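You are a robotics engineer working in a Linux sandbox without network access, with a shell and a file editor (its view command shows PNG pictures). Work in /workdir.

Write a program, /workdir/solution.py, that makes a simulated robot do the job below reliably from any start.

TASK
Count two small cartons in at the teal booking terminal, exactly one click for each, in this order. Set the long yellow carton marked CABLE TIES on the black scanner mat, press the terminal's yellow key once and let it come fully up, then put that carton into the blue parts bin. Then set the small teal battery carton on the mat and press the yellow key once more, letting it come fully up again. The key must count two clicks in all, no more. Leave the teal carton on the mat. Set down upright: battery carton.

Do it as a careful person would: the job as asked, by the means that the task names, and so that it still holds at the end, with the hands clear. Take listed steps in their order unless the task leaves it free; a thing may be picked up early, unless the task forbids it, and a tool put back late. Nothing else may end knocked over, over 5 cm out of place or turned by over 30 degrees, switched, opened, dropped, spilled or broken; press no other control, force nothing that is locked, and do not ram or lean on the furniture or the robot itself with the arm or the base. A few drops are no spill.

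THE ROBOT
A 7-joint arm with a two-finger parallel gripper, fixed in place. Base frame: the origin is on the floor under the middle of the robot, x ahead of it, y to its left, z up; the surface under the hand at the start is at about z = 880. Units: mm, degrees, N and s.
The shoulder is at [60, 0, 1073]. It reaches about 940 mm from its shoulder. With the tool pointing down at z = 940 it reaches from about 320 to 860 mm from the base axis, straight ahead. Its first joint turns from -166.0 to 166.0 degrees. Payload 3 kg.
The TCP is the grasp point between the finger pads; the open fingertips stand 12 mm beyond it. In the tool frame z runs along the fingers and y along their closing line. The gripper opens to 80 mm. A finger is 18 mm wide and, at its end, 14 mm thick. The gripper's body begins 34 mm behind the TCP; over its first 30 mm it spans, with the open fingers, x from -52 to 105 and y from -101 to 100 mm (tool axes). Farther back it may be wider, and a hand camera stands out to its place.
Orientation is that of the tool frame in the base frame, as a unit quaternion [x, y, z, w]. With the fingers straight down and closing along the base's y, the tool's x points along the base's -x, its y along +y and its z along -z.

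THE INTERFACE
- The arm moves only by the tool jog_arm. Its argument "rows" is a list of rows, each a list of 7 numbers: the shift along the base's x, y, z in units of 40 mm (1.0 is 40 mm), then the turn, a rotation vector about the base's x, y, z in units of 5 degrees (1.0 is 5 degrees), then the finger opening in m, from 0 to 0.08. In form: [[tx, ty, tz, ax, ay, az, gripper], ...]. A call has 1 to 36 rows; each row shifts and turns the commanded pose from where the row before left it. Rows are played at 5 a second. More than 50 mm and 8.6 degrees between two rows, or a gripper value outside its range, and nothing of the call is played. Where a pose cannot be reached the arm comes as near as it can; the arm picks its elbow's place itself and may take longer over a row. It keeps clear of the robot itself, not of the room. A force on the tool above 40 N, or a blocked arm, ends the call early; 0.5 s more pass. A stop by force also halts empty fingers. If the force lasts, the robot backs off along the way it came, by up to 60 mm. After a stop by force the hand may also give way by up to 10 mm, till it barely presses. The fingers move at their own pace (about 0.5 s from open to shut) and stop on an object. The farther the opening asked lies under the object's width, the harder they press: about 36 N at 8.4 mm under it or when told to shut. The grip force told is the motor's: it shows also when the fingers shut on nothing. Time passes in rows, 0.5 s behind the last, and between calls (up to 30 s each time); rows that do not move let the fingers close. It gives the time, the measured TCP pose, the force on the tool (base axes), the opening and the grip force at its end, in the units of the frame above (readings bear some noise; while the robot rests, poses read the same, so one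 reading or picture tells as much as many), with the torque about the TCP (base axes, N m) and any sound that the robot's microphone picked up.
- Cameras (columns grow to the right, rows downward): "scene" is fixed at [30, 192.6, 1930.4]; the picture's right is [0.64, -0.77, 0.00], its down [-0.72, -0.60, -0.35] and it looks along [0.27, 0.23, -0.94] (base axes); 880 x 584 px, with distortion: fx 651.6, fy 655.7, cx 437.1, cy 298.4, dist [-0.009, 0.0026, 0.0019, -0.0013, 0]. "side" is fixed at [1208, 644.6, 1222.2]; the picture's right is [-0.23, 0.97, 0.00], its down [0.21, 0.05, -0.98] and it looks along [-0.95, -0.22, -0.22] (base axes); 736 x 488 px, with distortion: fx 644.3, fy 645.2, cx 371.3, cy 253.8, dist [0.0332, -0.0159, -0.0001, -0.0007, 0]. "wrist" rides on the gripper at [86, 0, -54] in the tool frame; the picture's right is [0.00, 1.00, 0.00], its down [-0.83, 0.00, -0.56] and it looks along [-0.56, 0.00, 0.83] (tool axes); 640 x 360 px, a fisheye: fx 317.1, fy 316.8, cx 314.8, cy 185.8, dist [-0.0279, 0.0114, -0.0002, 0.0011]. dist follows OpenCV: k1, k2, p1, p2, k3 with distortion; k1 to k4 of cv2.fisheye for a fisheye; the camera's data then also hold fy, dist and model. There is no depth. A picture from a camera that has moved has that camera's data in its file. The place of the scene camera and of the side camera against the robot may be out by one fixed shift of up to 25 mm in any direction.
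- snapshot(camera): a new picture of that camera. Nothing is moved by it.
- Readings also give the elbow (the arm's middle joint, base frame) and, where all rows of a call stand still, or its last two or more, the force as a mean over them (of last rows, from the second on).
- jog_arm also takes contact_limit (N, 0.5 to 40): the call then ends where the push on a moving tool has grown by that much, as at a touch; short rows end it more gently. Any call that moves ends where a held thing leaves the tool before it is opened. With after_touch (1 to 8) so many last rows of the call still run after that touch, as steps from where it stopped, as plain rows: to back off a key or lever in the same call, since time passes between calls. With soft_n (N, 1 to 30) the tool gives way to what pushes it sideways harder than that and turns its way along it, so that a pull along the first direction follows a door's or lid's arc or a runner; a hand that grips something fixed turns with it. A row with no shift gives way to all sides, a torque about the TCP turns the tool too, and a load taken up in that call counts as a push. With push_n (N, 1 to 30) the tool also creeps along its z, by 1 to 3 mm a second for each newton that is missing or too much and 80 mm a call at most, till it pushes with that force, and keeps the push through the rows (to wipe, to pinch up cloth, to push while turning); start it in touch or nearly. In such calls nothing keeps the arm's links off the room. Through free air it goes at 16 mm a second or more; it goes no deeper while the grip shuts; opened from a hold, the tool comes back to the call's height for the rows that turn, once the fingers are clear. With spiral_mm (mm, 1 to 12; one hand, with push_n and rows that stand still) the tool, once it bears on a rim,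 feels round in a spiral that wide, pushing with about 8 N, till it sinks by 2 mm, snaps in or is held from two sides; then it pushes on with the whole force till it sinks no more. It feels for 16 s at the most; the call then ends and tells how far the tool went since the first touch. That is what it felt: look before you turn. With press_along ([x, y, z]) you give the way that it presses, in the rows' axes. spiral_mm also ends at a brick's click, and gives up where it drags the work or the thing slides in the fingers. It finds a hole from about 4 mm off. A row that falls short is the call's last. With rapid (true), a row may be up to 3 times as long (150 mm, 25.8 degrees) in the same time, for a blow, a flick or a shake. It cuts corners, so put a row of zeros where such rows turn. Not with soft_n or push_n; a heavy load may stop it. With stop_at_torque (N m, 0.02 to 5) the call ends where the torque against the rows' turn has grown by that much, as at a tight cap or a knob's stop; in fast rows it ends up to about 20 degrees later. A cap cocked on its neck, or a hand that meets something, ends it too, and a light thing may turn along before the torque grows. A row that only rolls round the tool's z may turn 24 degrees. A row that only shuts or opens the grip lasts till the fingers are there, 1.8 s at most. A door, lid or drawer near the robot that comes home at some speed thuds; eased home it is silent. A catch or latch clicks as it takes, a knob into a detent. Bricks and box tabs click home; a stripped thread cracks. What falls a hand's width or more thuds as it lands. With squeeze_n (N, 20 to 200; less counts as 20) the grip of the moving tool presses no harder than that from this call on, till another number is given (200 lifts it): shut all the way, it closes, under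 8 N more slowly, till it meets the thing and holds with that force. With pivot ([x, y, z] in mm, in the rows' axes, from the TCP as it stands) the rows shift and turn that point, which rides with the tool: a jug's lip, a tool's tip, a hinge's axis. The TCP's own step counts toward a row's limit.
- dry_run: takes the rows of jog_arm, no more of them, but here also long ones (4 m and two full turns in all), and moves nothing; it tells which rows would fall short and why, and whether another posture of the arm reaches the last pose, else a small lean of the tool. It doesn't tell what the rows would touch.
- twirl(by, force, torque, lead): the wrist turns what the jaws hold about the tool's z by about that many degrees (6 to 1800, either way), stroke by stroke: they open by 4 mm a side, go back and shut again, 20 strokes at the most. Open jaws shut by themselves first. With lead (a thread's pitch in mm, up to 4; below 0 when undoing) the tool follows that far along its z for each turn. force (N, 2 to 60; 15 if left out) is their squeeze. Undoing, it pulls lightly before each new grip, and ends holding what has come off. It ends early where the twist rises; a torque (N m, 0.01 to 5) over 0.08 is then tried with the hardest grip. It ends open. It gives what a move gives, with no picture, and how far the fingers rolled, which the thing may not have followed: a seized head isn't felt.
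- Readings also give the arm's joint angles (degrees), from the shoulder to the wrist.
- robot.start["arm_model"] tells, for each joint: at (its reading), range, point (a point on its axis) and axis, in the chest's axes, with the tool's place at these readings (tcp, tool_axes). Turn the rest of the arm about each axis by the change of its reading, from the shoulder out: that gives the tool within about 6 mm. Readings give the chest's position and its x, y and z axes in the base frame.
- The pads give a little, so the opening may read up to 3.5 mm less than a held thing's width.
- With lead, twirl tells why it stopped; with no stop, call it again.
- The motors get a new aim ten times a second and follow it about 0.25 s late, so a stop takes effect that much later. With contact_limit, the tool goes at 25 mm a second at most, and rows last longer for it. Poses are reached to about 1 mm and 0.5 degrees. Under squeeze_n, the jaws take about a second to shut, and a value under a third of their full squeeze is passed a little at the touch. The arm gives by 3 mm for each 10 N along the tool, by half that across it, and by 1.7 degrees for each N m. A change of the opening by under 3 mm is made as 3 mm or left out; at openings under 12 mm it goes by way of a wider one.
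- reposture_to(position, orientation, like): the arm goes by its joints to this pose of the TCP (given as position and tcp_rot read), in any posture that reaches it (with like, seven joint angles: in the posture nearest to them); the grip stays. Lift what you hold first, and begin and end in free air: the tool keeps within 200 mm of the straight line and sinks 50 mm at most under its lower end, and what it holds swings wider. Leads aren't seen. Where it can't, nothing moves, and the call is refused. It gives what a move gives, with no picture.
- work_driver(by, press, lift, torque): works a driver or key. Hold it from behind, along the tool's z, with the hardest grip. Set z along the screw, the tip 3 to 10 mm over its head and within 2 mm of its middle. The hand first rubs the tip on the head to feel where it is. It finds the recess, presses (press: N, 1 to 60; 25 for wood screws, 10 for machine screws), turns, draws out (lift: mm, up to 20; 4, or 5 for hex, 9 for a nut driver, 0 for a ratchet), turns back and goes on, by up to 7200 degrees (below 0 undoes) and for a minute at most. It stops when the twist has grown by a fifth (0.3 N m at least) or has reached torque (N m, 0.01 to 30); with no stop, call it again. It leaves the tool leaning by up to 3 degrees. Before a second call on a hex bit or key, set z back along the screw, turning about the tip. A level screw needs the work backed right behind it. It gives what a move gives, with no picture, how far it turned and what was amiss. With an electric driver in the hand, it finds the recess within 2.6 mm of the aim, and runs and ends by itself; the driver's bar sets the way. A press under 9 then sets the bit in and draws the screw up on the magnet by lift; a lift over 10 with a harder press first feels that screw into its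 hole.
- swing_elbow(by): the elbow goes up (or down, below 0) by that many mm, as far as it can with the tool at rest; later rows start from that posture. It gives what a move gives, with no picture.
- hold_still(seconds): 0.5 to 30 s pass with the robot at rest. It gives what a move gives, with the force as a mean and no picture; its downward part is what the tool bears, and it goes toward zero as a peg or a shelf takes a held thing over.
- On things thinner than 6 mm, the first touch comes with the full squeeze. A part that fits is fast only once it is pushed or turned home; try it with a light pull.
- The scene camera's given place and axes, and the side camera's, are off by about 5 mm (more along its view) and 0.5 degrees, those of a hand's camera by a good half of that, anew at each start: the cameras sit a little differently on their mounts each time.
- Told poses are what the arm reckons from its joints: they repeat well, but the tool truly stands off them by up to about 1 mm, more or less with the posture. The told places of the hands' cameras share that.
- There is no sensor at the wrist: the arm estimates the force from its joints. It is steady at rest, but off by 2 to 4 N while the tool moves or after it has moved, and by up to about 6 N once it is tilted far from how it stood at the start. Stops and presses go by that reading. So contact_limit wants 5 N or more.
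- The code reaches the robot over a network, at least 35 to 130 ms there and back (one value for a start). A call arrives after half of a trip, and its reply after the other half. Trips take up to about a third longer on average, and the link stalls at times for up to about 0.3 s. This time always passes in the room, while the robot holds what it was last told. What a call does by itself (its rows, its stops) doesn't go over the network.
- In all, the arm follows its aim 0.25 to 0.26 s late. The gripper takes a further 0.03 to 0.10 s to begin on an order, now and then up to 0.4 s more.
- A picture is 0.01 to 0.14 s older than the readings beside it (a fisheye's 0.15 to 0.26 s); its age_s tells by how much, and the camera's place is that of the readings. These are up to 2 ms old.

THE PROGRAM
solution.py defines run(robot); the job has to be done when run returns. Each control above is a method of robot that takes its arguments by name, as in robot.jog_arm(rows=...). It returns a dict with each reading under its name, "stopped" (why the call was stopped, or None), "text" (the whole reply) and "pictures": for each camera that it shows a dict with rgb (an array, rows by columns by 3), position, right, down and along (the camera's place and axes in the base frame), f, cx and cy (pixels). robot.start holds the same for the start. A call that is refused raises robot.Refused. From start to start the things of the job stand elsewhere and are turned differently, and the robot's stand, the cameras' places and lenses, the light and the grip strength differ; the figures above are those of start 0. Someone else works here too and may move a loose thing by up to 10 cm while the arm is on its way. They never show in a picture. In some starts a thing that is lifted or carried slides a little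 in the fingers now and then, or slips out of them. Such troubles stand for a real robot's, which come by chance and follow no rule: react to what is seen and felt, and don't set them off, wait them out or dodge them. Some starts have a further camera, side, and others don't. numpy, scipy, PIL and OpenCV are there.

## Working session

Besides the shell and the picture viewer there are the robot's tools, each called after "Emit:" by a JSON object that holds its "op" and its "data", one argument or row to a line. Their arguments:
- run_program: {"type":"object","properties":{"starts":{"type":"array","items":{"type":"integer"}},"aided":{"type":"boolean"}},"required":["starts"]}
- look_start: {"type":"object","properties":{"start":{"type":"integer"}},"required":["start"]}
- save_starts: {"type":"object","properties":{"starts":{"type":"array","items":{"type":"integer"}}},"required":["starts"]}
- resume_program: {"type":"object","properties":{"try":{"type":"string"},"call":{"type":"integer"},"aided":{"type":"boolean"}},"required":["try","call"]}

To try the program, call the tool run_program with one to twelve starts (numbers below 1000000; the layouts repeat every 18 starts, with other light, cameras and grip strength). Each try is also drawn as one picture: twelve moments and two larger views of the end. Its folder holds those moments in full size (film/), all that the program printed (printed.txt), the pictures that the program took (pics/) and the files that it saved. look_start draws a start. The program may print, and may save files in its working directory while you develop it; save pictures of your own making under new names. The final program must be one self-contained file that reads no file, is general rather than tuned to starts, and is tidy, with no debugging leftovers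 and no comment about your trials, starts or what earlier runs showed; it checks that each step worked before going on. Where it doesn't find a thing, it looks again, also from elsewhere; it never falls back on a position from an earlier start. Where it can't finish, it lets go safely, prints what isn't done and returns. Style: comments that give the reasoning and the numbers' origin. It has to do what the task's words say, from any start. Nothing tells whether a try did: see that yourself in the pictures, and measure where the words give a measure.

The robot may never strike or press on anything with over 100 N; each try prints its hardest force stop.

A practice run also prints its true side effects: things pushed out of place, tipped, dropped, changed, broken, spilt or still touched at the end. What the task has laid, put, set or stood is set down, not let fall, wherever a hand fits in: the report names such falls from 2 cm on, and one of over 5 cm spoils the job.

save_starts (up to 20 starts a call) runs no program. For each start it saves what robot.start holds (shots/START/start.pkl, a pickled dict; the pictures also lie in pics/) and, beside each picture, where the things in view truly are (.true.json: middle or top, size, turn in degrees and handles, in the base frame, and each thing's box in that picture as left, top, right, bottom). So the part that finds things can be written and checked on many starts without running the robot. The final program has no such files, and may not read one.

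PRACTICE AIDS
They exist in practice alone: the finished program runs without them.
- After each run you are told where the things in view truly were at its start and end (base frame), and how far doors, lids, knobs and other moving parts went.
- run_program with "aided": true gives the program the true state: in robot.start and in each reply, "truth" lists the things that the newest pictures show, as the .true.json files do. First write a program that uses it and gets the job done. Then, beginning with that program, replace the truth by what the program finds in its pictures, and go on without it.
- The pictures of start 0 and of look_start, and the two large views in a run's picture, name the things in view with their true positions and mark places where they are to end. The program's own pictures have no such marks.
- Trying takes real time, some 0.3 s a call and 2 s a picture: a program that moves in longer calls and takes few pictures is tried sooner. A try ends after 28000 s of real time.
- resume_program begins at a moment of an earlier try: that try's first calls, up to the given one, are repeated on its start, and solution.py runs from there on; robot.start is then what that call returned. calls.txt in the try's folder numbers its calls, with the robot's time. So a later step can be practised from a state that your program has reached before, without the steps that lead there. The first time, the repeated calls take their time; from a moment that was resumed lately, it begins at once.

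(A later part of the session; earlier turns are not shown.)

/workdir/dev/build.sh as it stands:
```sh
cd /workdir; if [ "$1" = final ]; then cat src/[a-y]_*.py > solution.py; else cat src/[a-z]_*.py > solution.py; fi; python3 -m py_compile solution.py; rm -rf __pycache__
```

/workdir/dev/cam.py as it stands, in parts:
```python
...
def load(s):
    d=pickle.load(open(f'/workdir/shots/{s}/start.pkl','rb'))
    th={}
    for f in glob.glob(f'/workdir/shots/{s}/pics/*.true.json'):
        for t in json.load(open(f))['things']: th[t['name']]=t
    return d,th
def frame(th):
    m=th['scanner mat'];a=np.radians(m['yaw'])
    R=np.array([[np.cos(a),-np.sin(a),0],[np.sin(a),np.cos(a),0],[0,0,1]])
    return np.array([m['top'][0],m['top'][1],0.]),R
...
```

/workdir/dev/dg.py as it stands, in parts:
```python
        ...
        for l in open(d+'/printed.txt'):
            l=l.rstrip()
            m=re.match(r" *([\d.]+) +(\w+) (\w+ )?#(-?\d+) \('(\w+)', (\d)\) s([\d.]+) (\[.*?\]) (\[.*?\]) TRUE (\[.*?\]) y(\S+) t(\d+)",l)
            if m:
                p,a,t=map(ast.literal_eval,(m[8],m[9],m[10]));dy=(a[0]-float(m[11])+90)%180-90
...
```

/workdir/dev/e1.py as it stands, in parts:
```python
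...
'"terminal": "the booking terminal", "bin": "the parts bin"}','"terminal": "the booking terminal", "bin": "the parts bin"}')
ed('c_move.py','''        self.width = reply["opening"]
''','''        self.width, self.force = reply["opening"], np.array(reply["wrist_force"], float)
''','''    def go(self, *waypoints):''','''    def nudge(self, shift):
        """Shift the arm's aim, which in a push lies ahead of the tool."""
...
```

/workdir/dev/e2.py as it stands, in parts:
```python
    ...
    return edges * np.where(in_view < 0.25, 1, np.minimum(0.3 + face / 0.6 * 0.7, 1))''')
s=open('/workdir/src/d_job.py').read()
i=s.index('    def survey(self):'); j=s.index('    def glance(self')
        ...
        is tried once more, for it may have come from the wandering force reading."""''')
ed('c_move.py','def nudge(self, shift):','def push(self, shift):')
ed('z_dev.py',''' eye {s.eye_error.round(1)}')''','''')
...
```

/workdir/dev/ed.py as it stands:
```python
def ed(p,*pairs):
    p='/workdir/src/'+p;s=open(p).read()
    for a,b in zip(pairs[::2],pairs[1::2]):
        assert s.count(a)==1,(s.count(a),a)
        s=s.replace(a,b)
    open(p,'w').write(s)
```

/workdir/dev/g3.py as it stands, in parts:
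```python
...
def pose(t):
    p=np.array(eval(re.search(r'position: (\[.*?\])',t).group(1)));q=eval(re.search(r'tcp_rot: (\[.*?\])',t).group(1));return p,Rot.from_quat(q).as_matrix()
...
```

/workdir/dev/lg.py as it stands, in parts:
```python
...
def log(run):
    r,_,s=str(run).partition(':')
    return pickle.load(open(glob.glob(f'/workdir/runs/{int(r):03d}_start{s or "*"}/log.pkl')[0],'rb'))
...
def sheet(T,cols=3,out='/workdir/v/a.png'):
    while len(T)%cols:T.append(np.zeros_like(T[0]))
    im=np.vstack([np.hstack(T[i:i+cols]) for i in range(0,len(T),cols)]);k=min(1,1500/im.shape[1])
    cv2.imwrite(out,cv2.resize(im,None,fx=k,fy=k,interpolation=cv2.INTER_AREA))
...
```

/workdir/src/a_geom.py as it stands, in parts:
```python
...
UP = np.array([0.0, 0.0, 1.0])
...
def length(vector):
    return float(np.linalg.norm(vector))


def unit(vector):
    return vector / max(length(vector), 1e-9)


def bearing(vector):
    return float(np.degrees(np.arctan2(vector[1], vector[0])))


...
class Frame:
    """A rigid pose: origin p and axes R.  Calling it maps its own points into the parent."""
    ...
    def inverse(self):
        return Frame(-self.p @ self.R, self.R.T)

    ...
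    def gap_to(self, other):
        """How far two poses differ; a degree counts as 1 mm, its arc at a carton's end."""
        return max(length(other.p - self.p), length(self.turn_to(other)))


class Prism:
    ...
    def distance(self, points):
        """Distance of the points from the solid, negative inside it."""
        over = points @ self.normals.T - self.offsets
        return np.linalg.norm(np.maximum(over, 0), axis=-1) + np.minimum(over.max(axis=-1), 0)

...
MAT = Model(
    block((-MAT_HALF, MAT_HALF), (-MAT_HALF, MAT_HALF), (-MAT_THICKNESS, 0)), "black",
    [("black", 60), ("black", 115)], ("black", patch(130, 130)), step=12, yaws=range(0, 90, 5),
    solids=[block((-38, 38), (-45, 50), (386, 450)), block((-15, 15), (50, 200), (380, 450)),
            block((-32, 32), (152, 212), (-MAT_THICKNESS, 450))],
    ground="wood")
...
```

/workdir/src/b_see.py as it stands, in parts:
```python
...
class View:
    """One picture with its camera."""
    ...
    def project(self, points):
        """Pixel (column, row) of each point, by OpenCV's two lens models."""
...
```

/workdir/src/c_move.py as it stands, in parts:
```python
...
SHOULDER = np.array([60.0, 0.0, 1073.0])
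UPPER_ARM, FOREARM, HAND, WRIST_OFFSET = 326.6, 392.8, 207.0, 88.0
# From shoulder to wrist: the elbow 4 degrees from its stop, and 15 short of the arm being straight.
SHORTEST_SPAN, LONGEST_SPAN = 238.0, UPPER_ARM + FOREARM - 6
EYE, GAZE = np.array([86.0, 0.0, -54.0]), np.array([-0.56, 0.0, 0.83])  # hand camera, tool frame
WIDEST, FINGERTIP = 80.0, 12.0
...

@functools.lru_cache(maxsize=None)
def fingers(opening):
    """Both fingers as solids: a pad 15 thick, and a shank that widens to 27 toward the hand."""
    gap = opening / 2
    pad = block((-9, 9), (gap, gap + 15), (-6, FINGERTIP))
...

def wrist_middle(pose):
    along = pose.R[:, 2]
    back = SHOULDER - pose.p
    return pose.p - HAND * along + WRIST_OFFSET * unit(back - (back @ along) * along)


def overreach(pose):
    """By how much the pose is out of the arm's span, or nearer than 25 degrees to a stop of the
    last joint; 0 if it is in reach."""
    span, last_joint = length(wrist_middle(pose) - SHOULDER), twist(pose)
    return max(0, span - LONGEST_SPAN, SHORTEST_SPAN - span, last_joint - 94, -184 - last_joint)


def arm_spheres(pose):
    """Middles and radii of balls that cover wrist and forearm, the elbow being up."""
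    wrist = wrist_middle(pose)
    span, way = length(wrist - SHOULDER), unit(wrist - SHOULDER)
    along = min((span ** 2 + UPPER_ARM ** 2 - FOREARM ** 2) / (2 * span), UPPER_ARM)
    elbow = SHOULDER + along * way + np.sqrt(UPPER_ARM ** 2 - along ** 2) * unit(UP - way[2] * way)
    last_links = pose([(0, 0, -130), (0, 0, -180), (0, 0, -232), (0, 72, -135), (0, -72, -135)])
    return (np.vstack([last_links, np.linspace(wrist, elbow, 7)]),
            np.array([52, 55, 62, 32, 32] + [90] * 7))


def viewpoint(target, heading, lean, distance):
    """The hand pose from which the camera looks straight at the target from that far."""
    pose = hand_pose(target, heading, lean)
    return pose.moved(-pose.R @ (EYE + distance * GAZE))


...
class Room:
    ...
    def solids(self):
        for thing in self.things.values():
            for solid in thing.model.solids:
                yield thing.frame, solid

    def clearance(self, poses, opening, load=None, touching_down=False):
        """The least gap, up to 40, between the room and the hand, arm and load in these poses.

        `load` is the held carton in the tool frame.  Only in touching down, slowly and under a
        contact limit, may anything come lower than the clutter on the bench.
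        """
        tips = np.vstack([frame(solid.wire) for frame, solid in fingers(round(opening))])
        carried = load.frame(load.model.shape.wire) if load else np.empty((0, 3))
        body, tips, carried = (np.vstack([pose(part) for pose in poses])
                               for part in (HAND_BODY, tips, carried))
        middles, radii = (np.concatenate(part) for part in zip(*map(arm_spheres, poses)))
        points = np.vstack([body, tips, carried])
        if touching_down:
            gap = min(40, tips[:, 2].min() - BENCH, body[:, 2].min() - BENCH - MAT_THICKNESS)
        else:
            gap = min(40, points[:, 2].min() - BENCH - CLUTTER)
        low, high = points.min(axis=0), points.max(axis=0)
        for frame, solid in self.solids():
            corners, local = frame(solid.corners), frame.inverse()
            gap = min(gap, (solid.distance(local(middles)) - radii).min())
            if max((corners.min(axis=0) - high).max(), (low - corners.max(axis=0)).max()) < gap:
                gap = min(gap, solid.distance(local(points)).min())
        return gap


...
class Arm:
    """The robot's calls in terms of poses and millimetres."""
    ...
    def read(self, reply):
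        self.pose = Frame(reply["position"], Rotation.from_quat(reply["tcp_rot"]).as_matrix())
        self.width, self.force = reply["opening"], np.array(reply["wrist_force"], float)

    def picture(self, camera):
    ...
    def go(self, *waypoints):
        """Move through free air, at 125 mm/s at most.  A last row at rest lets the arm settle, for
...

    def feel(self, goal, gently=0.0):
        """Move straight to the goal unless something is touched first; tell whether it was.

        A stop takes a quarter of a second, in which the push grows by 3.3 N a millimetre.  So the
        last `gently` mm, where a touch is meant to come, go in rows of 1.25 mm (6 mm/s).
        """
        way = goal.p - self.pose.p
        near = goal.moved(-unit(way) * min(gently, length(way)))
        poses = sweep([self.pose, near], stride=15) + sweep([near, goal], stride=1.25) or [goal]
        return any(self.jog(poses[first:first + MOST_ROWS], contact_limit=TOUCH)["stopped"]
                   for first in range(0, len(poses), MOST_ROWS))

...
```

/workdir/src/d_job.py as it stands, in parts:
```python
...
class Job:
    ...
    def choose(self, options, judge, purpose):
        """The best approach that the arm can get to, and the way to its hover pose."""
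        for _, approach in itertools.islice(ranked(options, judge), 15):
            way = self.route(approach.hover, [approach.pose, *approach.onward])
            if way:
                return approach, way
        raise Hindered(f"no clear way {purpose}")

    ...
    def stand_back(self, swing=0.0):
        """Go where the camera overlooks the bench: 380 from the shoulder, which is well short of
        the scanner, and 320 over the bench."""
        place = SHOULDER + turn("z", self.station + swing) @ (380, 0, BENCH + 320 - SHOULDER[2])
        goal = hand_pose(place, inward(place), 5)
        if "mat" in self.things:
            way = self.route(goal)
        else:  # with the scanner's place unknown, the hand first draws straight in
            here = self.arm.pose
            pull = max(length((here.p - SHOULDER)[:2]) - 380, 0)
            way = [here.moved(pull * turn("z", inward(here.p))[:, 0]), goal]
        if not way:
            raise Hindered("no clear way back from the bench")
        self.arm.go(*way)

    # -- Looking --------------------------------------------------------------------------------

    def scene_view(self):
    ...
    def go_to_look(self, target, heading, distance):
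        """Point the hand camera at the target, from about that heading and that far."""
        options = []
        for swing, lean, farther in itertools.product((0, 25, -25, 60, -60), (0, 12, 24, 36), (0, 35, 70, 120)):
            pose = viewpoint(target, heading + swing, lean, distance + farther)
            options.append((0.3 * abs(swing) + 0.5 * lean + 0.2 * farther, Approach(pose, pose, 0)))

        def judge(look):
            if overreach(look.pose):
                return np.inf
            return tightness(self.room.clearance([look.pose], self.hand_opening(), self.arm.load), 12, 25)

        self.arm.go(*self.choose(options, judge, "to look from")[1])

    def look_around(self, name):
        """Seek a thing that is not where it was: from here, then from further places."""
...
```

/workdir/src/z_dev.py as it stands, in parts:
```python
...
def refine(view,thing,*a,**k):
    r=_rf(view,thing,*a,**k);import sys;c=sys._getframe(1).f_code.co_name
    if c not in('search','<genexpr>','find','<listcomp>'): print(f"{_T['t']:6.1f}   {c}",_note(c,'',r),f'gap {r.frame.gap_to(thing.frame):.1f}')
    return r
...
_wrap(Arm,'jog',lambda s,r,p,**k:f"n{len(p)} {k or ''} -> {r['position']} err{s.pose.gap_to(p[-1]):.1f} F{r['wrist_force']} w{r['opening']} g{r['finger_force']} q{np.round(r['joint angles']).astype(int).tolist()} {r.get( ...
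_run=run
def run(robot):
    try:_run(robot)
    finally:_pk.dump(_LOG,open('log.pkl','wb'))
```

View /workdir/runs/017_start2/film.png

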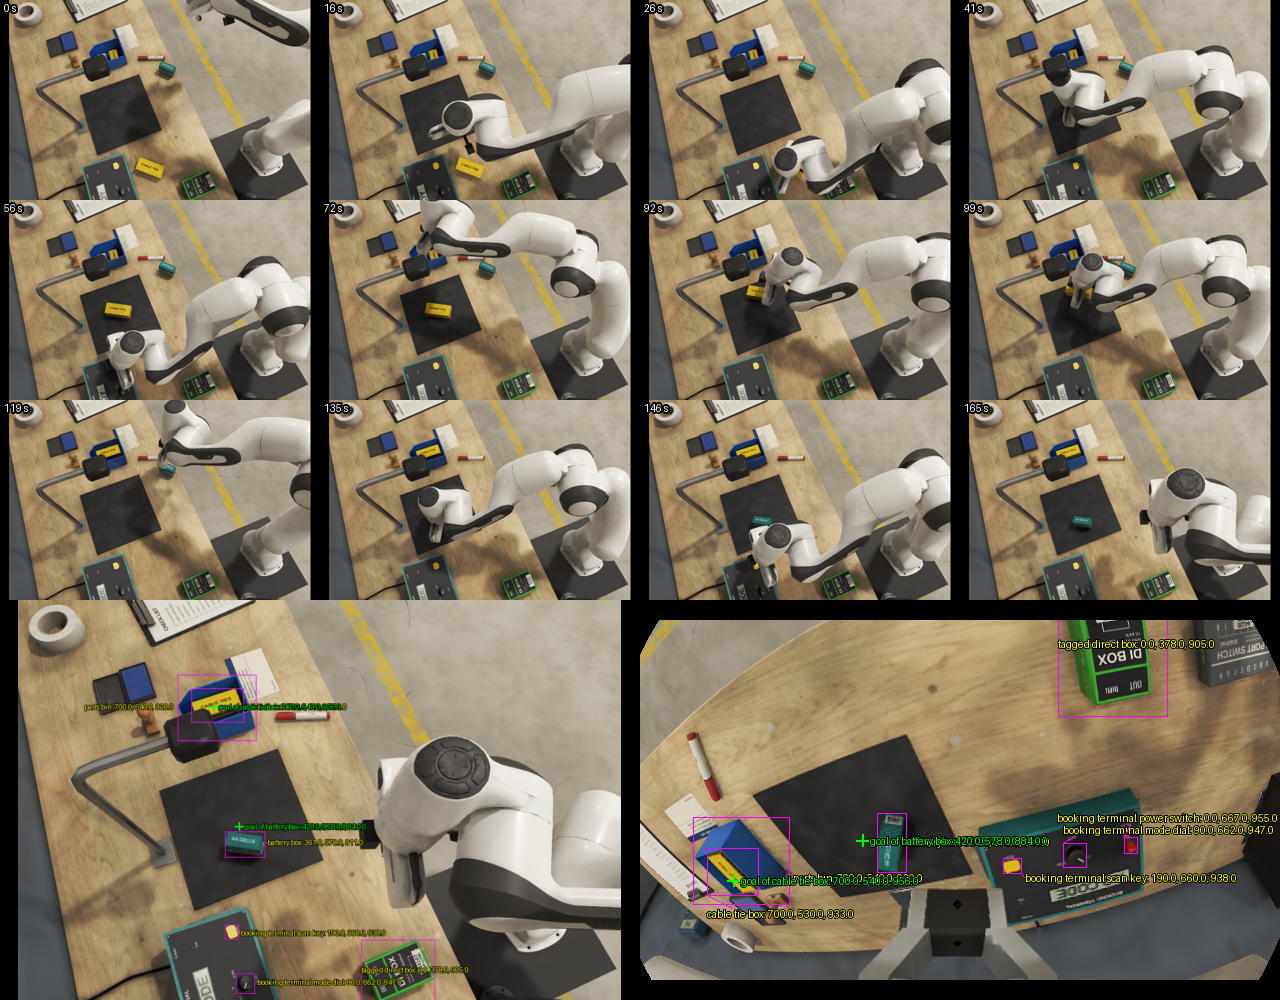

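```bash
cd /workdir/dev && grep -n "" ../runs/017_start0/printed.txt | awk '$2>=24 && $2<=50 || $2>=84 && $2<=104' | cut -c1-230; python3 lg.py 17:0 6-9 17 18 17:2 12 13 14
```

```text
22:  25.3 jog n1 {'squeeze_n': 20} -> [135.0, 453.1, 904.0] err0.2 F[0.6, -0.1, 1.3] w49.5 g17.5 q[126, 2, -46, 145, 3, 33, 31]  
23:  25.3   take_over #6 ('ties', 0) s0.72 [135.0, 453.0, 920.0] [47.2, 0.0, 0.2] TRUE [134.0, 452.0, 900.0] y47.0 t0 gap 0.2
24:  25.3 take_over load [0.1, 0.0, -16.0] [-180.0, -0.1, -180.0]
25:  26.6 jog n3  -> [135.4, 453.6, 936.3] err0.7 F[1.0, -0.3, -1.6] w49.5 g17.8 q[125, -4, -45, 144, -4, 38, 36]  
26:  26.6 find radi #7 ('cells', 0) s0.93 [372.8, 275.3, 934.0] [-177.1, 0.0, 0.0] TRUE [372.0, 278.0, 907.0] y-177.0 t0
27:  26.6 find radi #7 ('bin', 0) s0.91 [702.0, 536.6, 960.0] [-0.4, 0.0, 0.0] TRUE [700.0, 540.0, 920.0] y180.0 t0
28:  26.6 choose onto the mat: [420.0, 579.0, 908.0] [240.0, 0.0, 0.0] tw-2 sp595
29:  31.1 jog !! Slipped('the carton left the fingers') ('stopped in row 5: the held thing left the tool; the commanded pose is now the measured one', 29.6, [225.2, 493.0, 937.2])
31:  32.1 jog n1 {'squeeze_n': 20} -> [224.9, 492.9, 937.2] err0.3 F[0.4, -1.4, -0.1] w55.8 g0.1 q[124, 10, -52, 132, 12, 42, 11]  
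32:  33.9 jog n2 {'contact_limit': 7} -> [224.8, 492.8, 967.2] err0.2 F[-0.3, -0.1, -0.8] w55.8 g0.0 q[125, 5, -53, 131, 6, 46, 16]  
33:  34.9 jog n1 {'squeeze_n': 20} -> [224.8, 492.8, 967.1] err0.1 F[-0.3, -0.2, -0.7] w79.6 g0.0 q[124, 5, -53, 131, 6, 46, 16]  
34:  34.9 choose to look from: [216.0, 481.0, 1015.0] [231.0, 0.0, 0.0] tw21 sp444
35:  36.3 jog n4  -> [216.6, 481.7, 1015.1] err0.8 F[-0.1, 1.5, -0.7] w79.6 g0.0 q[124, -5, -52, 131, -5, 52, 24]  
36:  36.3 find fish #8 ('ties', 0) s0.82 [167.5, 466.9, 920.0] [-131.0, 0.0, 0.0] TRUE [168.0, 466.0, 900.0] y49.0 t0
37:  36.3 choose to look from: [158.0, 455.0, 1015.0] [231.0, 0.0, 0.0] tw26 sp406
38:  38.5 jog n4  -> [158.5, 454.4, 1015.8] err1.1 F[1.5, 1.1, -0.5] w79.6 g0.1 q[125, -15, -46, 138, -14, 52, 37]  
39:  38.5 find fish #9 ('ties', 0) s0.97 [167.6, 466.9, 920.0] [49.3, 0.0, 0.0] TRUE [168.0, 466.0, 900.0] y49.0 t0
40:  38.5 choose to grip the CABLE TIES carton: [168.0, 467.0, 904.0] [229.0, 0.0, 0.0] tw28 sp393
41:  40.8 jog n4  -> [167.6, 468.2, 954.3] err1.4 F[0.6, -1.0, 0.7] w79.6 g0.1 q[127, -2, -50, 140, -2, 42, 29]  
42:  40.8   confirm #10 ('ties', 0) s0.99 [168.8, 467.1, 920.0] [49.2, 0.0, 0.0] TRUE [168.0, 466.0, 900.0] y49.0 t0 gap 1.2
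43:  43.5 jog n4 {'contact_limit': 7} -> [168.2, 466.8, 903.6] err0.8 F[-0.3, 0.7, -0.2] w79.6 g0.0 q[128, 7, -51, 141, 10, 35, 21]  
44:  45.7 jog n1 {'squeeze_n': 20} -> [168.6, 466.8, 903.7] err0.4 F[0.3, 0.9, -0.4] w49.5 g17.9 q[128, 7, -50, 141, 10, 35, 21]  
45:  45.7   take_over #11 ('ties', 0) s0.72 [168.4, 466.5, 920.0] [48.9, 0.0, 0.1] TRUE [168.0, 466.0, 900.0] y49.0 t0 gap 0.7
46:  45.7 take_over load [0.4, 0.0, -16.3] [180.0, 0.2, 180.0]
47:  47.0 jog n3  -> [168.7, 466.9, 935.3] err0.4 F[0.9, 0.9, -2.5] w49.5 g17.2 q[129, 1, -52, 140, 1, 39, 27]  
48:  47.0 find radi #12 ('cells', 0) s0.92 [372.7, 275.4, 934.0] [3.1, 0.0, 0.0] TRUE [372.0, 278.0, 907.0] y-177.0 t0
49:  47.0 find radi #12 ('bin', 0) s0.91 [702.0, 536.6, 960.0] [-0.4, 0.0, 0.0] TRUE [700.0, 540.0, 920.0] y180.0 t0
50:  47.0 choose onto the mat: [421.0, 579.0, 908.0] [240.0, -0.0, 0.0] tw-2 sp596
87:  85.1 jog n4  -> [189.2, 630.8, 1013.4] err1.3 F[0.2, -0.3, -0.5] w0.0 g0.1 q[113, 15, -36, 118, 24, 31, -29]  
88:  85.1 choose to look from: [643.0, 487.0, 1092.0] [220.0, 12.0, 0.0] tw0 sp662
89:  91.1 jog n26  -> [643.1, 486.9, 1091.9] err0.4 F[-0.5, -0.2, -1.2] w0.0 g0.0 q[71, 41, -48, 71, 33, 68, -15]  
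90:  91.1 find fish #17 ('bin', 0) s0.93 [700.3, 540.4, 960.0] [0.1, 0.0, 0.0] TRUE [700.0, 540.0, 920.0] y180.0 t0
91:  92.7 jog n1 {'squeeze_n': 20} -> [642.8, 487.1, 1092.1] err0.4 F[-0.4, 0.0, -1.3] w80.0 g0.0 q[71, 41, -48, 72, 33, 68, -15]  
92:  92.7 choose to look from: [395.0, 535.0, 1005.0] [240.0, 24.0, 0.0] tw-2 sp474
93:  94.0 jog n12  -> [602.3, 493.9, 1077.8] err223.7 F[2.6, -0.1, -1.1] w80.0 g0.1 q[79, 34, -48, 85, 31, 59, -17]  stopped in row 4: the arm was blocked; the commanded pose is now the m
95:  94.0 choose to look from: [641.0, 490.0, 1092.0] [220.0, 12.0, 0.0] tw0 sp663
96:  95.3 jog n3  -> [641.3, 490.9, 1092.2] err0.6 F[1.2, 0.5, -1.5] w80.0 g0.0 q[71, 41, -46, 71, 32, 68, -14]  
97:  95.3 find fish #18 ('bin', 0) s0.93 [700.7, 540.1, 960.0] [0.1, 0.0, 0.0] TRUE [700.0, 540.0, 920.0] y180.0 t0
98:  95.3 choose to look from: [395.0, 535.0, 1005.0] [240.0, 24.0, 0.0] tw-2 sp474
99:  99.3 jog n14  -> [395.8, 533.8, 1004.9] err1.4 F[2.9, 0.2, -0.1] w80.0 g0.2 q[103, 14, -45, 124, 25, 23, -20]  
100:  99.3 find fish #19 ('ties', 0) s0.94 [420.7, 579.5, 924.0] [60.1, 0.0, 0.0] TRUE [420.0, 578.0, 904.0] y60.0 t0
101:  99.3 choose to grip the CABLE TIES carton: [421.0, 580.0, 919.0] [240.0, 20.0, 0.0] tw-2 sp529
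102: 103.5 jog n4  -> [419.8, 579.6, 957.7] err1.0 F[0.3, 0.9, -1.1] w80.0 g0.1 q[95, 29, -39, 110, 34, 30, -24]  
103: 103.5   confirm #20 ('ties', 0) s1.00 [419.8, 578.2, 924.0] [60.0, 0.0, 0.0] TRUE [420.0, 578.0, 904.0] y60.0 t0 gap 1.6
```

View /workdir/v/a.png

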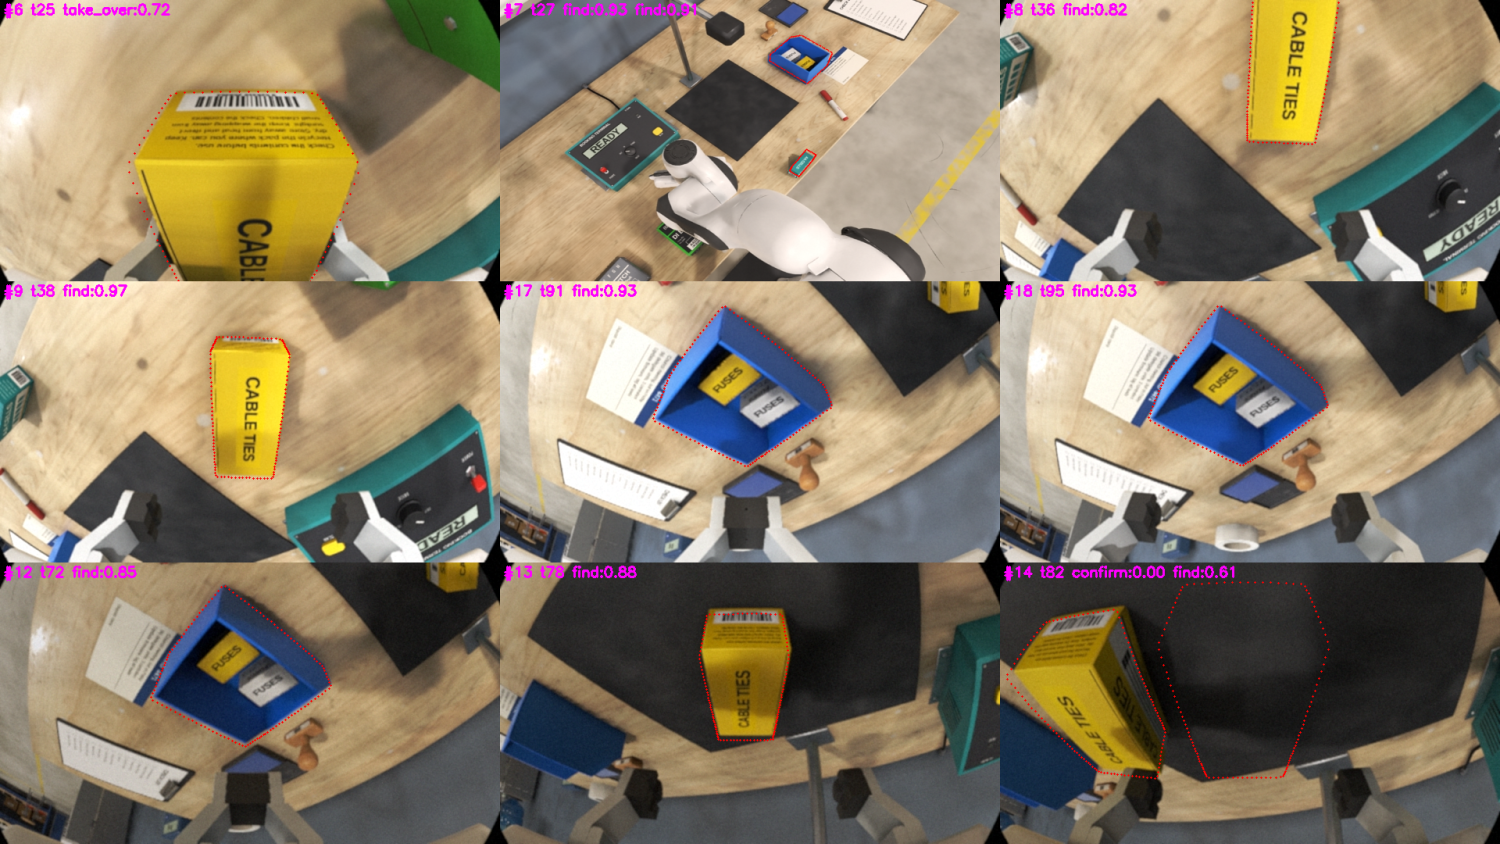

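View /workdir/runs/017_start0/film.png

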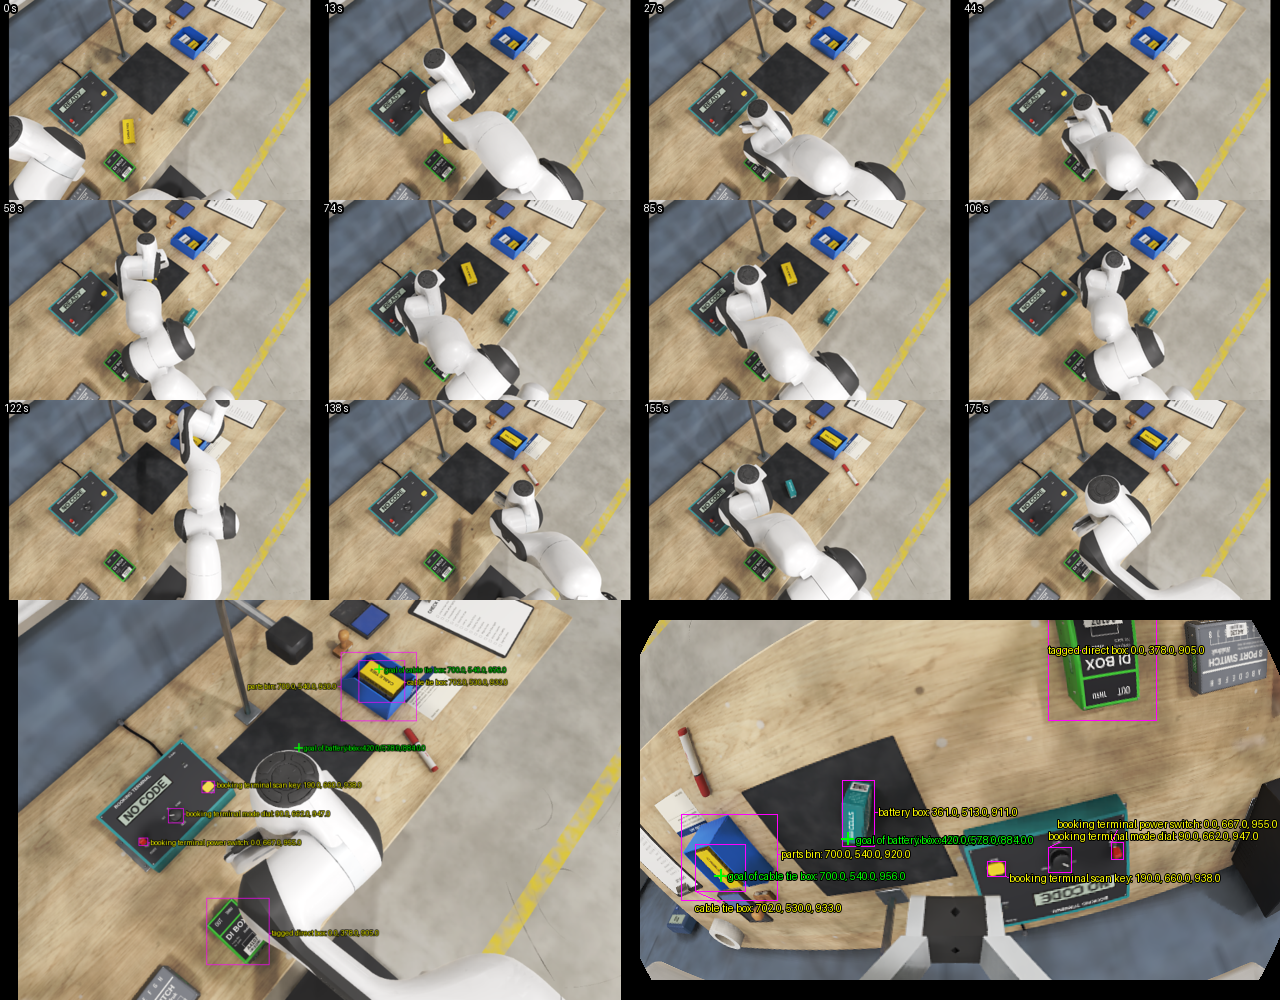

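```bash
cd /workdir/dev && python3 - <<'E'
import pickle,pprint
s=pickle.load(open('../shots/0/start.pkl','rb'))
print(s.keys()); pprint.pprint(s['arm_model'])
E
grep -n "jog_arm" ../runs/017_start0/calls.txt | sed -n 45,62p | cut -c1-260
```

```text
dict_keys(['stopped', 'text', 't', 'position', 'tcp_rot', 'wrist_force', 'moment', 'opening', 'finger_force', 'joint angles', 'elbow', 'chest position', 'chest axes', 'pictures', 'arm_model'])
{'at': [78.22, -13.81, 24.83, 110.63, 5.8, 82.03, 101.62],
 'axis': [[0.0, 0.0, 1.0],
          [-0.9789, 0.2041, 0.0],
          [-0.0487, -0.2337, 0.9711],
          [-0.9717, -0.214, -0.1002],
          [-0.1993, 0.97, -0.1394],
          [-0.9795, -0.2012, -0.0002],
          [0.0003, -0.0007, -1.0]],
 'point': [[60.0, 0.0, 0.0],
           [60.0, 0.0, 0.0],
           [44.6, -73.8, 306.9],
           [25.5, 4.4, 324.7],
           [-61.5, 386.4, 352.5],
           [-61.5, 386.4, 352.5],
           [-79.1, 472.5, 245.4]],
 'range': [[-164.0, 164.0],
           [-99.0, 99.0],
           [-164.0, 164.0],
           [6.0, 174.0],
           [-164.0, 164.0],
           [-33.0, 179.0],
           [-209.0, 119.0]],
 'slides': [False, False, False, False, False, False, False],
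 'tcp': [-79.1, 472.5, 145.4],
 'tool_axes': [[-1.0, 0.0001, -0.0003],
               [0.0001, 1.0, -0.0007],
               [0.0003, -0.0007, -1.0]]}
76:76 92.7 s jog_arm
78:78 94.0 s jog_arm
80:80 95.3 s jog_arm
83:83 99.3 s jog_arm
86:86 103.5 s jog_arm
88:88 105.8 s jog_arm
89:89 107.8 s jog_arm
91:91 109.1 s jog_arm
94:94 113.9 s jog_arm
97:97 115.4 s jog_arm
98:98 119.9 s jog_arm
99:99 120.9 s jog_arm
100:100 122.3 s jog_arm
102:102 124.2 s jog_arm
104:104 125.8 s jog_arm
106:106 129.9 s jog_arm
109:109 131.9 s jog_arm
111:111 134.6 s jog_arm
```

```bash
cd /workdir/dev && cat > fk.py <<'E'
import pickle,glob,re,ast,sys,numpy as np
from scipy.spatial.transform import Rotation as Ro
exec(''.join(open(f'/workdir/src/{n}.py').read() for n in('a_geom','b_see','c_move','d_job')))
def model(s): 
    st=pickle.load(open(f'/workdir/shots/{s%18}/start.pkl','rb'));return st['arm_model'],np.array(st['chest position']),np.array(st['chest axes'])
def fk(M,q):
    m,c,A=M;T=Frame(c,A.T);P=[];X=[]
    for a,p,q0,qq in zip(m['axis'],m['point'],m['at'],q):
        a=np.array(a);p=np.array(p);P.append(T(p));X.append(T.R@a)
        R=Ro.from_rotvec(a*(qq-q0),degrees=True).as_matrix();T=T@Frame(p-R@p,R)
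    return np.array(P),np.array(X),T@Frame(m['tcp'],np.array(m['tool_axes']).T)
def swivel(P):
    w=unit(P[4]-SHOULDER);up=unit(UP-w[2]*w);left=np.cross(up,w);e=P[3]-SHOULDER
    return np.degrees(np.arctan2(e@left,e@up))
def jogs(d):
    for l in open(d+'/printed.txt'):
        m=re.match(r' *([\d.]+) jog n(\d+).*-> (\[.*?\]) .* q(\[.*?\])',l)
        if m: yield float(m[1]),np.array(ast.literal_eval(m[3])),np.array(ast.literal_eval(m[4]),float)
if __name__=='__main__':
    M=model(0);P,X,T=fk(M,[79,34,-48,85,31,59,-17]);print(P.round(),X.round(2),T.p.round(),swivel(P),wrist_middle(T).round())
    head=MAT.solids[0];F=Frame((420,578,884)).inverse()
    for k in(0,40,80,-40,-80):print(k,head.distance(F(P[4]+k*X[5])).round())
    for d in sorted(glob.glob('/workdir/runs/01[267]_*')):
        M=model(int(d.split('start')[-1]));last=-9;o=[]
        for t,p,q in jogs(d):
            if t-last>9: last=t;o.append(int(swivel(fk(M,q)[0])))
        print(d[-12:],o)
E
python3 fk.py
```

```text
[[  60.   -0. 1073.]
 [  60.   -0. 1073.]
 [  94.  173. 1335.]
 [ 163.  207. 1304.]
 [ 488.  421. 1259.]
 [ 488.  421. 1259.]
 [ 584.  477. 1176.]] [[ 0.    0.    1.  ]
 [-0.98  0.19  0.  ]
 [ 0.11  0.55  0.83]
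 [-0.54  0.73 -0.42]
 [ 0.84  0.45 -0.3 ]
 [-0.44  0.89  0.09]
 [ 0.17  0.18 -0.97]] [ 601.  495. 1079.] 25.81030127150438 [ 503.  400. 1258.]
0 116.0
40 78.0
80 41.0
-40 156.0
-80 196.0
/012_start11 [-8, 4, 0, 15, 5, 20, 6, 12, 17, -2, 13, 3, 21, -28]
/012_start17 [3, 3, -1, -4, -2, -10, -2, 4, -21, -21, -21, -1, -2, -1, -27, -29, 0]
s/012_start6 [1, 4, 0, 4, 3, 0, 1, 0, 31, -4, -3, -3, -3, -2, -2]
s/012_start7 [0, 0, 1, 0, -2, 0, 3, 2, 0, -1, -2, -3]
/016_start16 [-20, 19, 33, 24, 24, 22, 20, 22, 25, 37, 32, 23, 21, 21]
/016_start17 [8, 1, 0, 0, -5, -5, 0, -16, 0, 2, 0, -16, 0, -11, -6, -17, 22]
s/016_start3 [-7, -14, 16, 14, 6, 7, 5, 3, 11, 8, 11, -8, 9, 11, 3, 4, -10]
s/016_start6 [5, 3, 0, 10, 5, 4, 4, 14, -3, -3, 0, 7, 2, -1, -1]
s/017_start0 [-16, -13, 7, 5, 24, 10, 11, 8, 29, 17, 20, 20, -5, 10, 6, 6]
s/017_start2 [18, 0, -7, -2, -9, -7, -4, -5, -8, -21, 0, -12, -2, -12, -9]
```

```bash
cd /workdir/dev && python3 - <<'E'
from ed import ed
s=open('/workdir/src/c_move.py').read()
a=s.index('def wrist_middle(pose):');b=s.index('def overreach(pose):')
old1=s[a:b]
a=s.index('def arm_spheres(pose):');b=s.index('def viewpoint(')
old2=s[a:b]
ed('c_move.py',old1,'''def wrist_middle(pose, forearm=None):
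    """It lies toward the forearm, which comes roughly from the shoulder if its axis is not given."""
    along = pose.R[:, 2]
    back = SHOULDER - pose.p if forearm is None else -forearm
    return pose.p - HAND * along + WRIST_OFFSET * unit(back - (back @ along) * along)


''',old2,'''def elbow_circle(pose):
    """The axes of the circle on which the elbow may lie: toward the wrist, to the left, up."""
    way = unit(wrist_middle(pose) - SHOULDER)
    up = unit(UP - way[2] * way)
    return np.column_stack([way, np.cross(up, way), up])


def arm_balls(pose):
    """Rows of (x, y, z, radius) that cover wrist and forearm, wherever the robot puts its elbow."""
    span = min(length(wrist_middle(pose) - SHOULDER), LONGEST_SPAN)
    cosine = (span ** 2 + FOREARM ** 2 - UPPER_ARM ** 2) / (2 * span * FOREARM)
    dip = np.arccos(min(cosine, 1)) + np.radians(FOREARM_KINK)
    swings, axes = np.radians([-ELBOW_SWING, 0, ELBOW_SWING]), elbow_circle(pose)
    balls = [np.column_stack([pose(HAND_BALLS[:, :3]), HAND_BALLS[:, 3]])]
    for swing in swings:
        forearm = axes @ (np.cos(dip), -np.sin(dip) * np.sin(swing), -np.sin(dip) * np.cos(swing))
        left = unit(np.cross(forearm, pose.R[:, 2]))
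        middles = wrist_middle(pose, forearm) + FOREARM_BALLS[:, :2] @ (-forearm, left)
        balls.append(np.column_stack([middles, FOREARM_BALLS[:, 2]]))
    return np.vstack(balls)


''',
'''UPPER_ARM, FOREARM, HAND, WRIST_OFFSET = 326.6, 392.8, 207.0, 88.0
''','''UPPER_ARM, FOREARM, HAND, WRIST_OFFSET = 326.6, 392.8, 207.0, 88.0
FOREARM_KINK = 12.1  # the forearm's axis dips so much more than the line from elbow to wrist
ELBOW_SWING = 40.0  # the robot lets its elbow drift to either side of upright; so much is allowed for
''',
'''

@functools.lru_cache(maxsize=None)
def fingers''','''# Balls (x, y, z, radius) round the last two links, in the tool frame.
HAND_BALLS = np.array([(0, 0, -130, 52), (0, 0, -180, 55), (0, 0, -232, 62),
                       (0, 72, -135, 32), (0, -72, -135, 32)])
# Balls (back from the wrist, to the left, radius) round the forearm, which bulges to the left.
FOREARM_BALLS = np.array([(0, 0, 60), (0, 80, 58), (70, 85, 46), (140, 65, 52), (220, 10, 68),
                          (300, 0, 68), (380, 0, 72)])


@functools.lru_cache(maxsize=None)
def fingers''',
'''        middles, radii = (np.concatenate(part) for part in zip(*map(arm_spheres, poses)))
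''','''        balls = np.vstack([arm_balls(pose) for pose in poses])
''',
'''(solid.distance(local(middles)) - radii).min()''','''(solid.distance(local(balls[:, :3])) - balls[:, 3]).min()''',
'''        self.width, self.force = reply["opening"], np.array(reply["wrist_force"], float)
''','''        self.width = reply["opening"]
        self.force, self.elbow = np.array(reply["wrist_force"]), np.array(reply["elbow"])
''',
'''    def feel(self, goal''','''    def raise_elbow(self):
        """Bring the elbow upright again once it has drifted by a third of what is allowed for."""
        _, left, up = (self.elbow - SHOULDER) @ elbow_circle(self.pose)
        if abs(bearing((up, left))) > ELBOW_SWING / 3:
            with contextlib.suppress(self.robot.Refused):
                self.read(self.robot.swing_elbow(by=length((up, left)) - up))

    def feel(self, goal''')
E
cat > ov.py <<'E'
from fk import *
from cam import cv2
import lg
T=[]
for run,idx in (('17:0',7),('17:0',15),('17:0',22),('16:6',10),('16:16',10),('17:2',7)):
    L=lg.log(run);i=[k for k in range(idx-1,len(L)) if L[k]['cam']=='scene'][0];e=L[i]
    r,s=run.split(':');d=f'/workdir/runs/{int(r):03d}_start{s}';M=model(int(s))
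    q=[q for t,p,q in jogs(d) if t<=e['t']+.01][-1];P,X,Tp=fk(M,q)
    v=View(e['pic']);im=cv2.cvtColor(np.asarray(e['pic']['rgb']),cv2.COLOR_RGB2BGR).copy()
    B=np.vstack([np.column_stack([P[4]+FOREARM_BALLS[:,:2]@(-X[4],X[5]),FOREARM_BALLS[:,2]]),np.column_stack([Tp(HAND_BALLS[:,:3]),HAND_BALLS[:,3]])])
    for b in B:
        c=v.project(b[:3]);cv2.circle(im,(int(c[0]),int(c[1])),int(b[3]*v.camera['f']/((b[:3]-v.origin)@v.axes[2])),(0,0,255),1)
    A=arm_balls(Frame(e['p'],e['R']));print(run,round(swivel(P)),[int((np.linalg.norm(A[:,:3]-b[:3],axis=1)+b[3]-A[:,3]).min()) for b in B])
    T.append(cv2.resize(im,(750,500)))
lg.sheet(T,2)
E
python3 ov.py
```

```text
17:0 -3 [6, 7, 10, 11, 14, 16, 19, 3, 3, 3, 4, 3]
17:0 9 [12, 18, 22, 25, 32, 40, 47, 2, 1, 1, 2, 2]
17:0 17 [29, 47, 54, 58, 76, 91, 105, 9, 8, 8, 9, 9]
16:6 4 [10, 9, 11, 12, 14, 16, 18, 7, 6, 6, 7, 7]
16:16 23 [21, 34, 43, 53, 72, 92, 111, 8, 8, 7, 8, 9]
17:2 -4 [6, 8, 11, 13, 16, 20, 23, 1, 1, 1, 1, 1]
```

View /workdir/v/a.png

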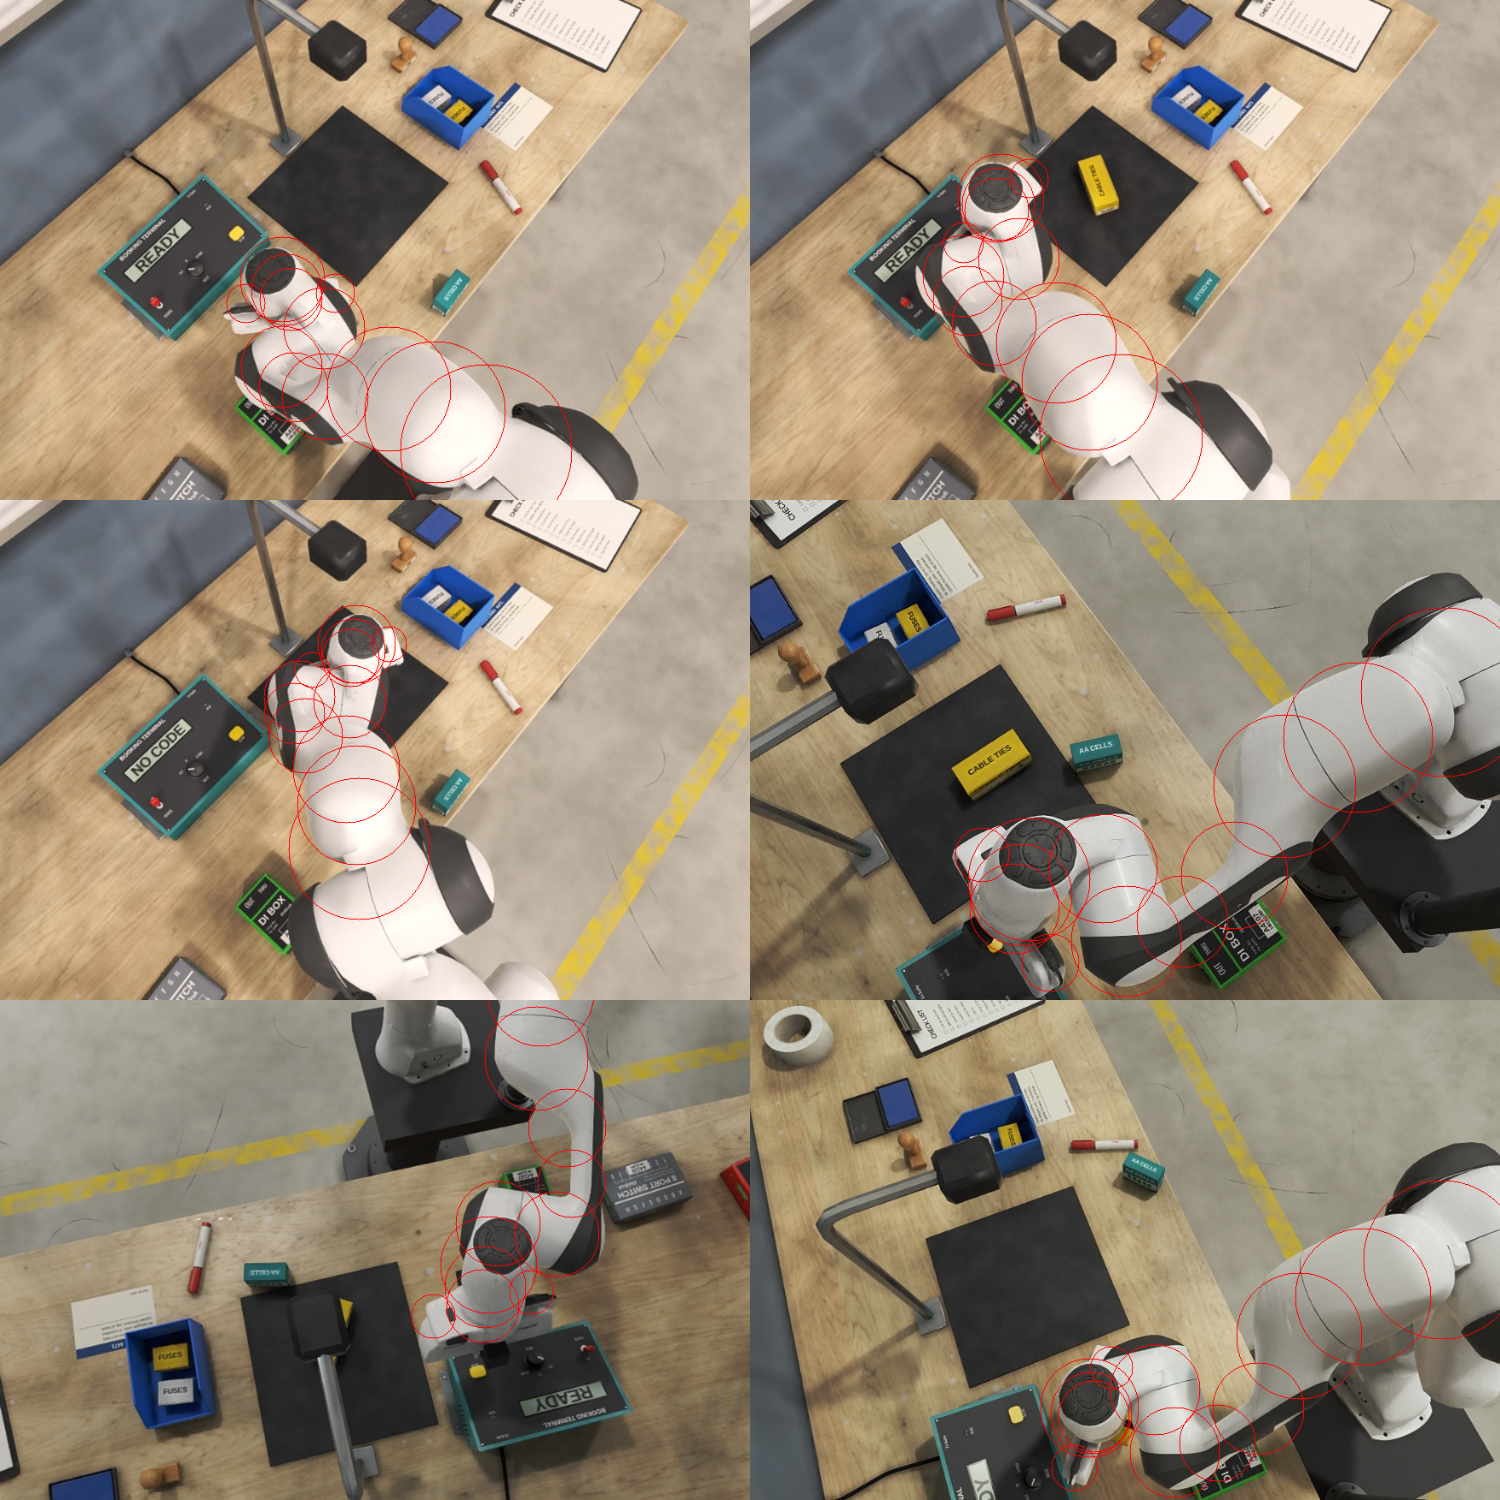

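```bash
cd /workdir/dev && python3 - <<'E'
from ed import ed
ed('c_move.py','''    swings, axes = np.radians([-ELBOW_SWING, 0, ELBOW_SWING]), elbow_circle(pose)
    balls = [np.column_stack([pose(HAND_BALLS[:, :3]), HAND_BALLS[:, 3]])]
    for swing in swings:
''','''    axes = elbow_circle(pose)
    balls = [np.column_stack([pose(HAND_BALLS[:, :3]), HAND_BALLS[:, 3]])]
    for swing in np.radians(np.linspace(-ELBOW_SWING, ELBOW_SWING, 5)):
''','[(0, 0, 60), (0, 80, 58)','[(0, 0, 66), (0, 80, 58)')
ed('d_job.py','''        self.arm.go(*way)

    # -- Looking''','''        self.arm.go(*way)
        self.arm.raise_elbow()

    # -- Looking''','''        self.arm.go(*self.choose(options, judge, "to look from")[1])
''','''        self.arm.go(*self.choose(options, judge, "to look from")[1])
        self.arm.raise_elbow()
''')
s=open('/workdir/src/z_dev.py').read()
s=s.replace("_run=run","""_re=Arm.raise_elbow
def _raise(self):
    e,p=self.elbow,self.pose;_re(self)
    if e is not self.elbow:
        f=lambda x:bearing(((x-SHOULDER)@elbow_circle(self.pose))[:0:-1]);print(f"{_T['t']:6.1f} elbow {f(e):.0f}->{f(self.elbow):.0f} tcp moved {p.gap_to(self.pose):.1f}")
Arm.raise_elbow=_raise
_run=run""").replace("('search','<genexpr>','find','<listcomp>')","('search','<genexpr>','find','<listcomp>','check_load')")
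s=s.replace("    finally:_pk.dump(_LOG,open('log.pkl','wb'))","    finally:_pk.dump(_LOG,open('log.pkl','wb'));print(('.'*60+'\\n')*60)")
open('/workdir/src/z_dev.py','w').write(s)
s=open('dg.py').read()
s=s.replace("            l=l.rstrip()\n","            l=l.rstrip()\n            if not l.strip('.'): continue\n")
open('dg.py','w').write(s)
E
sed -i "s/print(('.'\*60+'\\\\n')\*60)/print((' '*120+'\\\\n')*20+'.')/" ../src/z_dev.py; tail -2 ../src/z_dev.py; sh build.sh
```

```text
    try:_run(robot)
    finally:_pk.dump(_LOG,open('log.pkl','wb'));print((' '*120+'\n')*20+'.')
```

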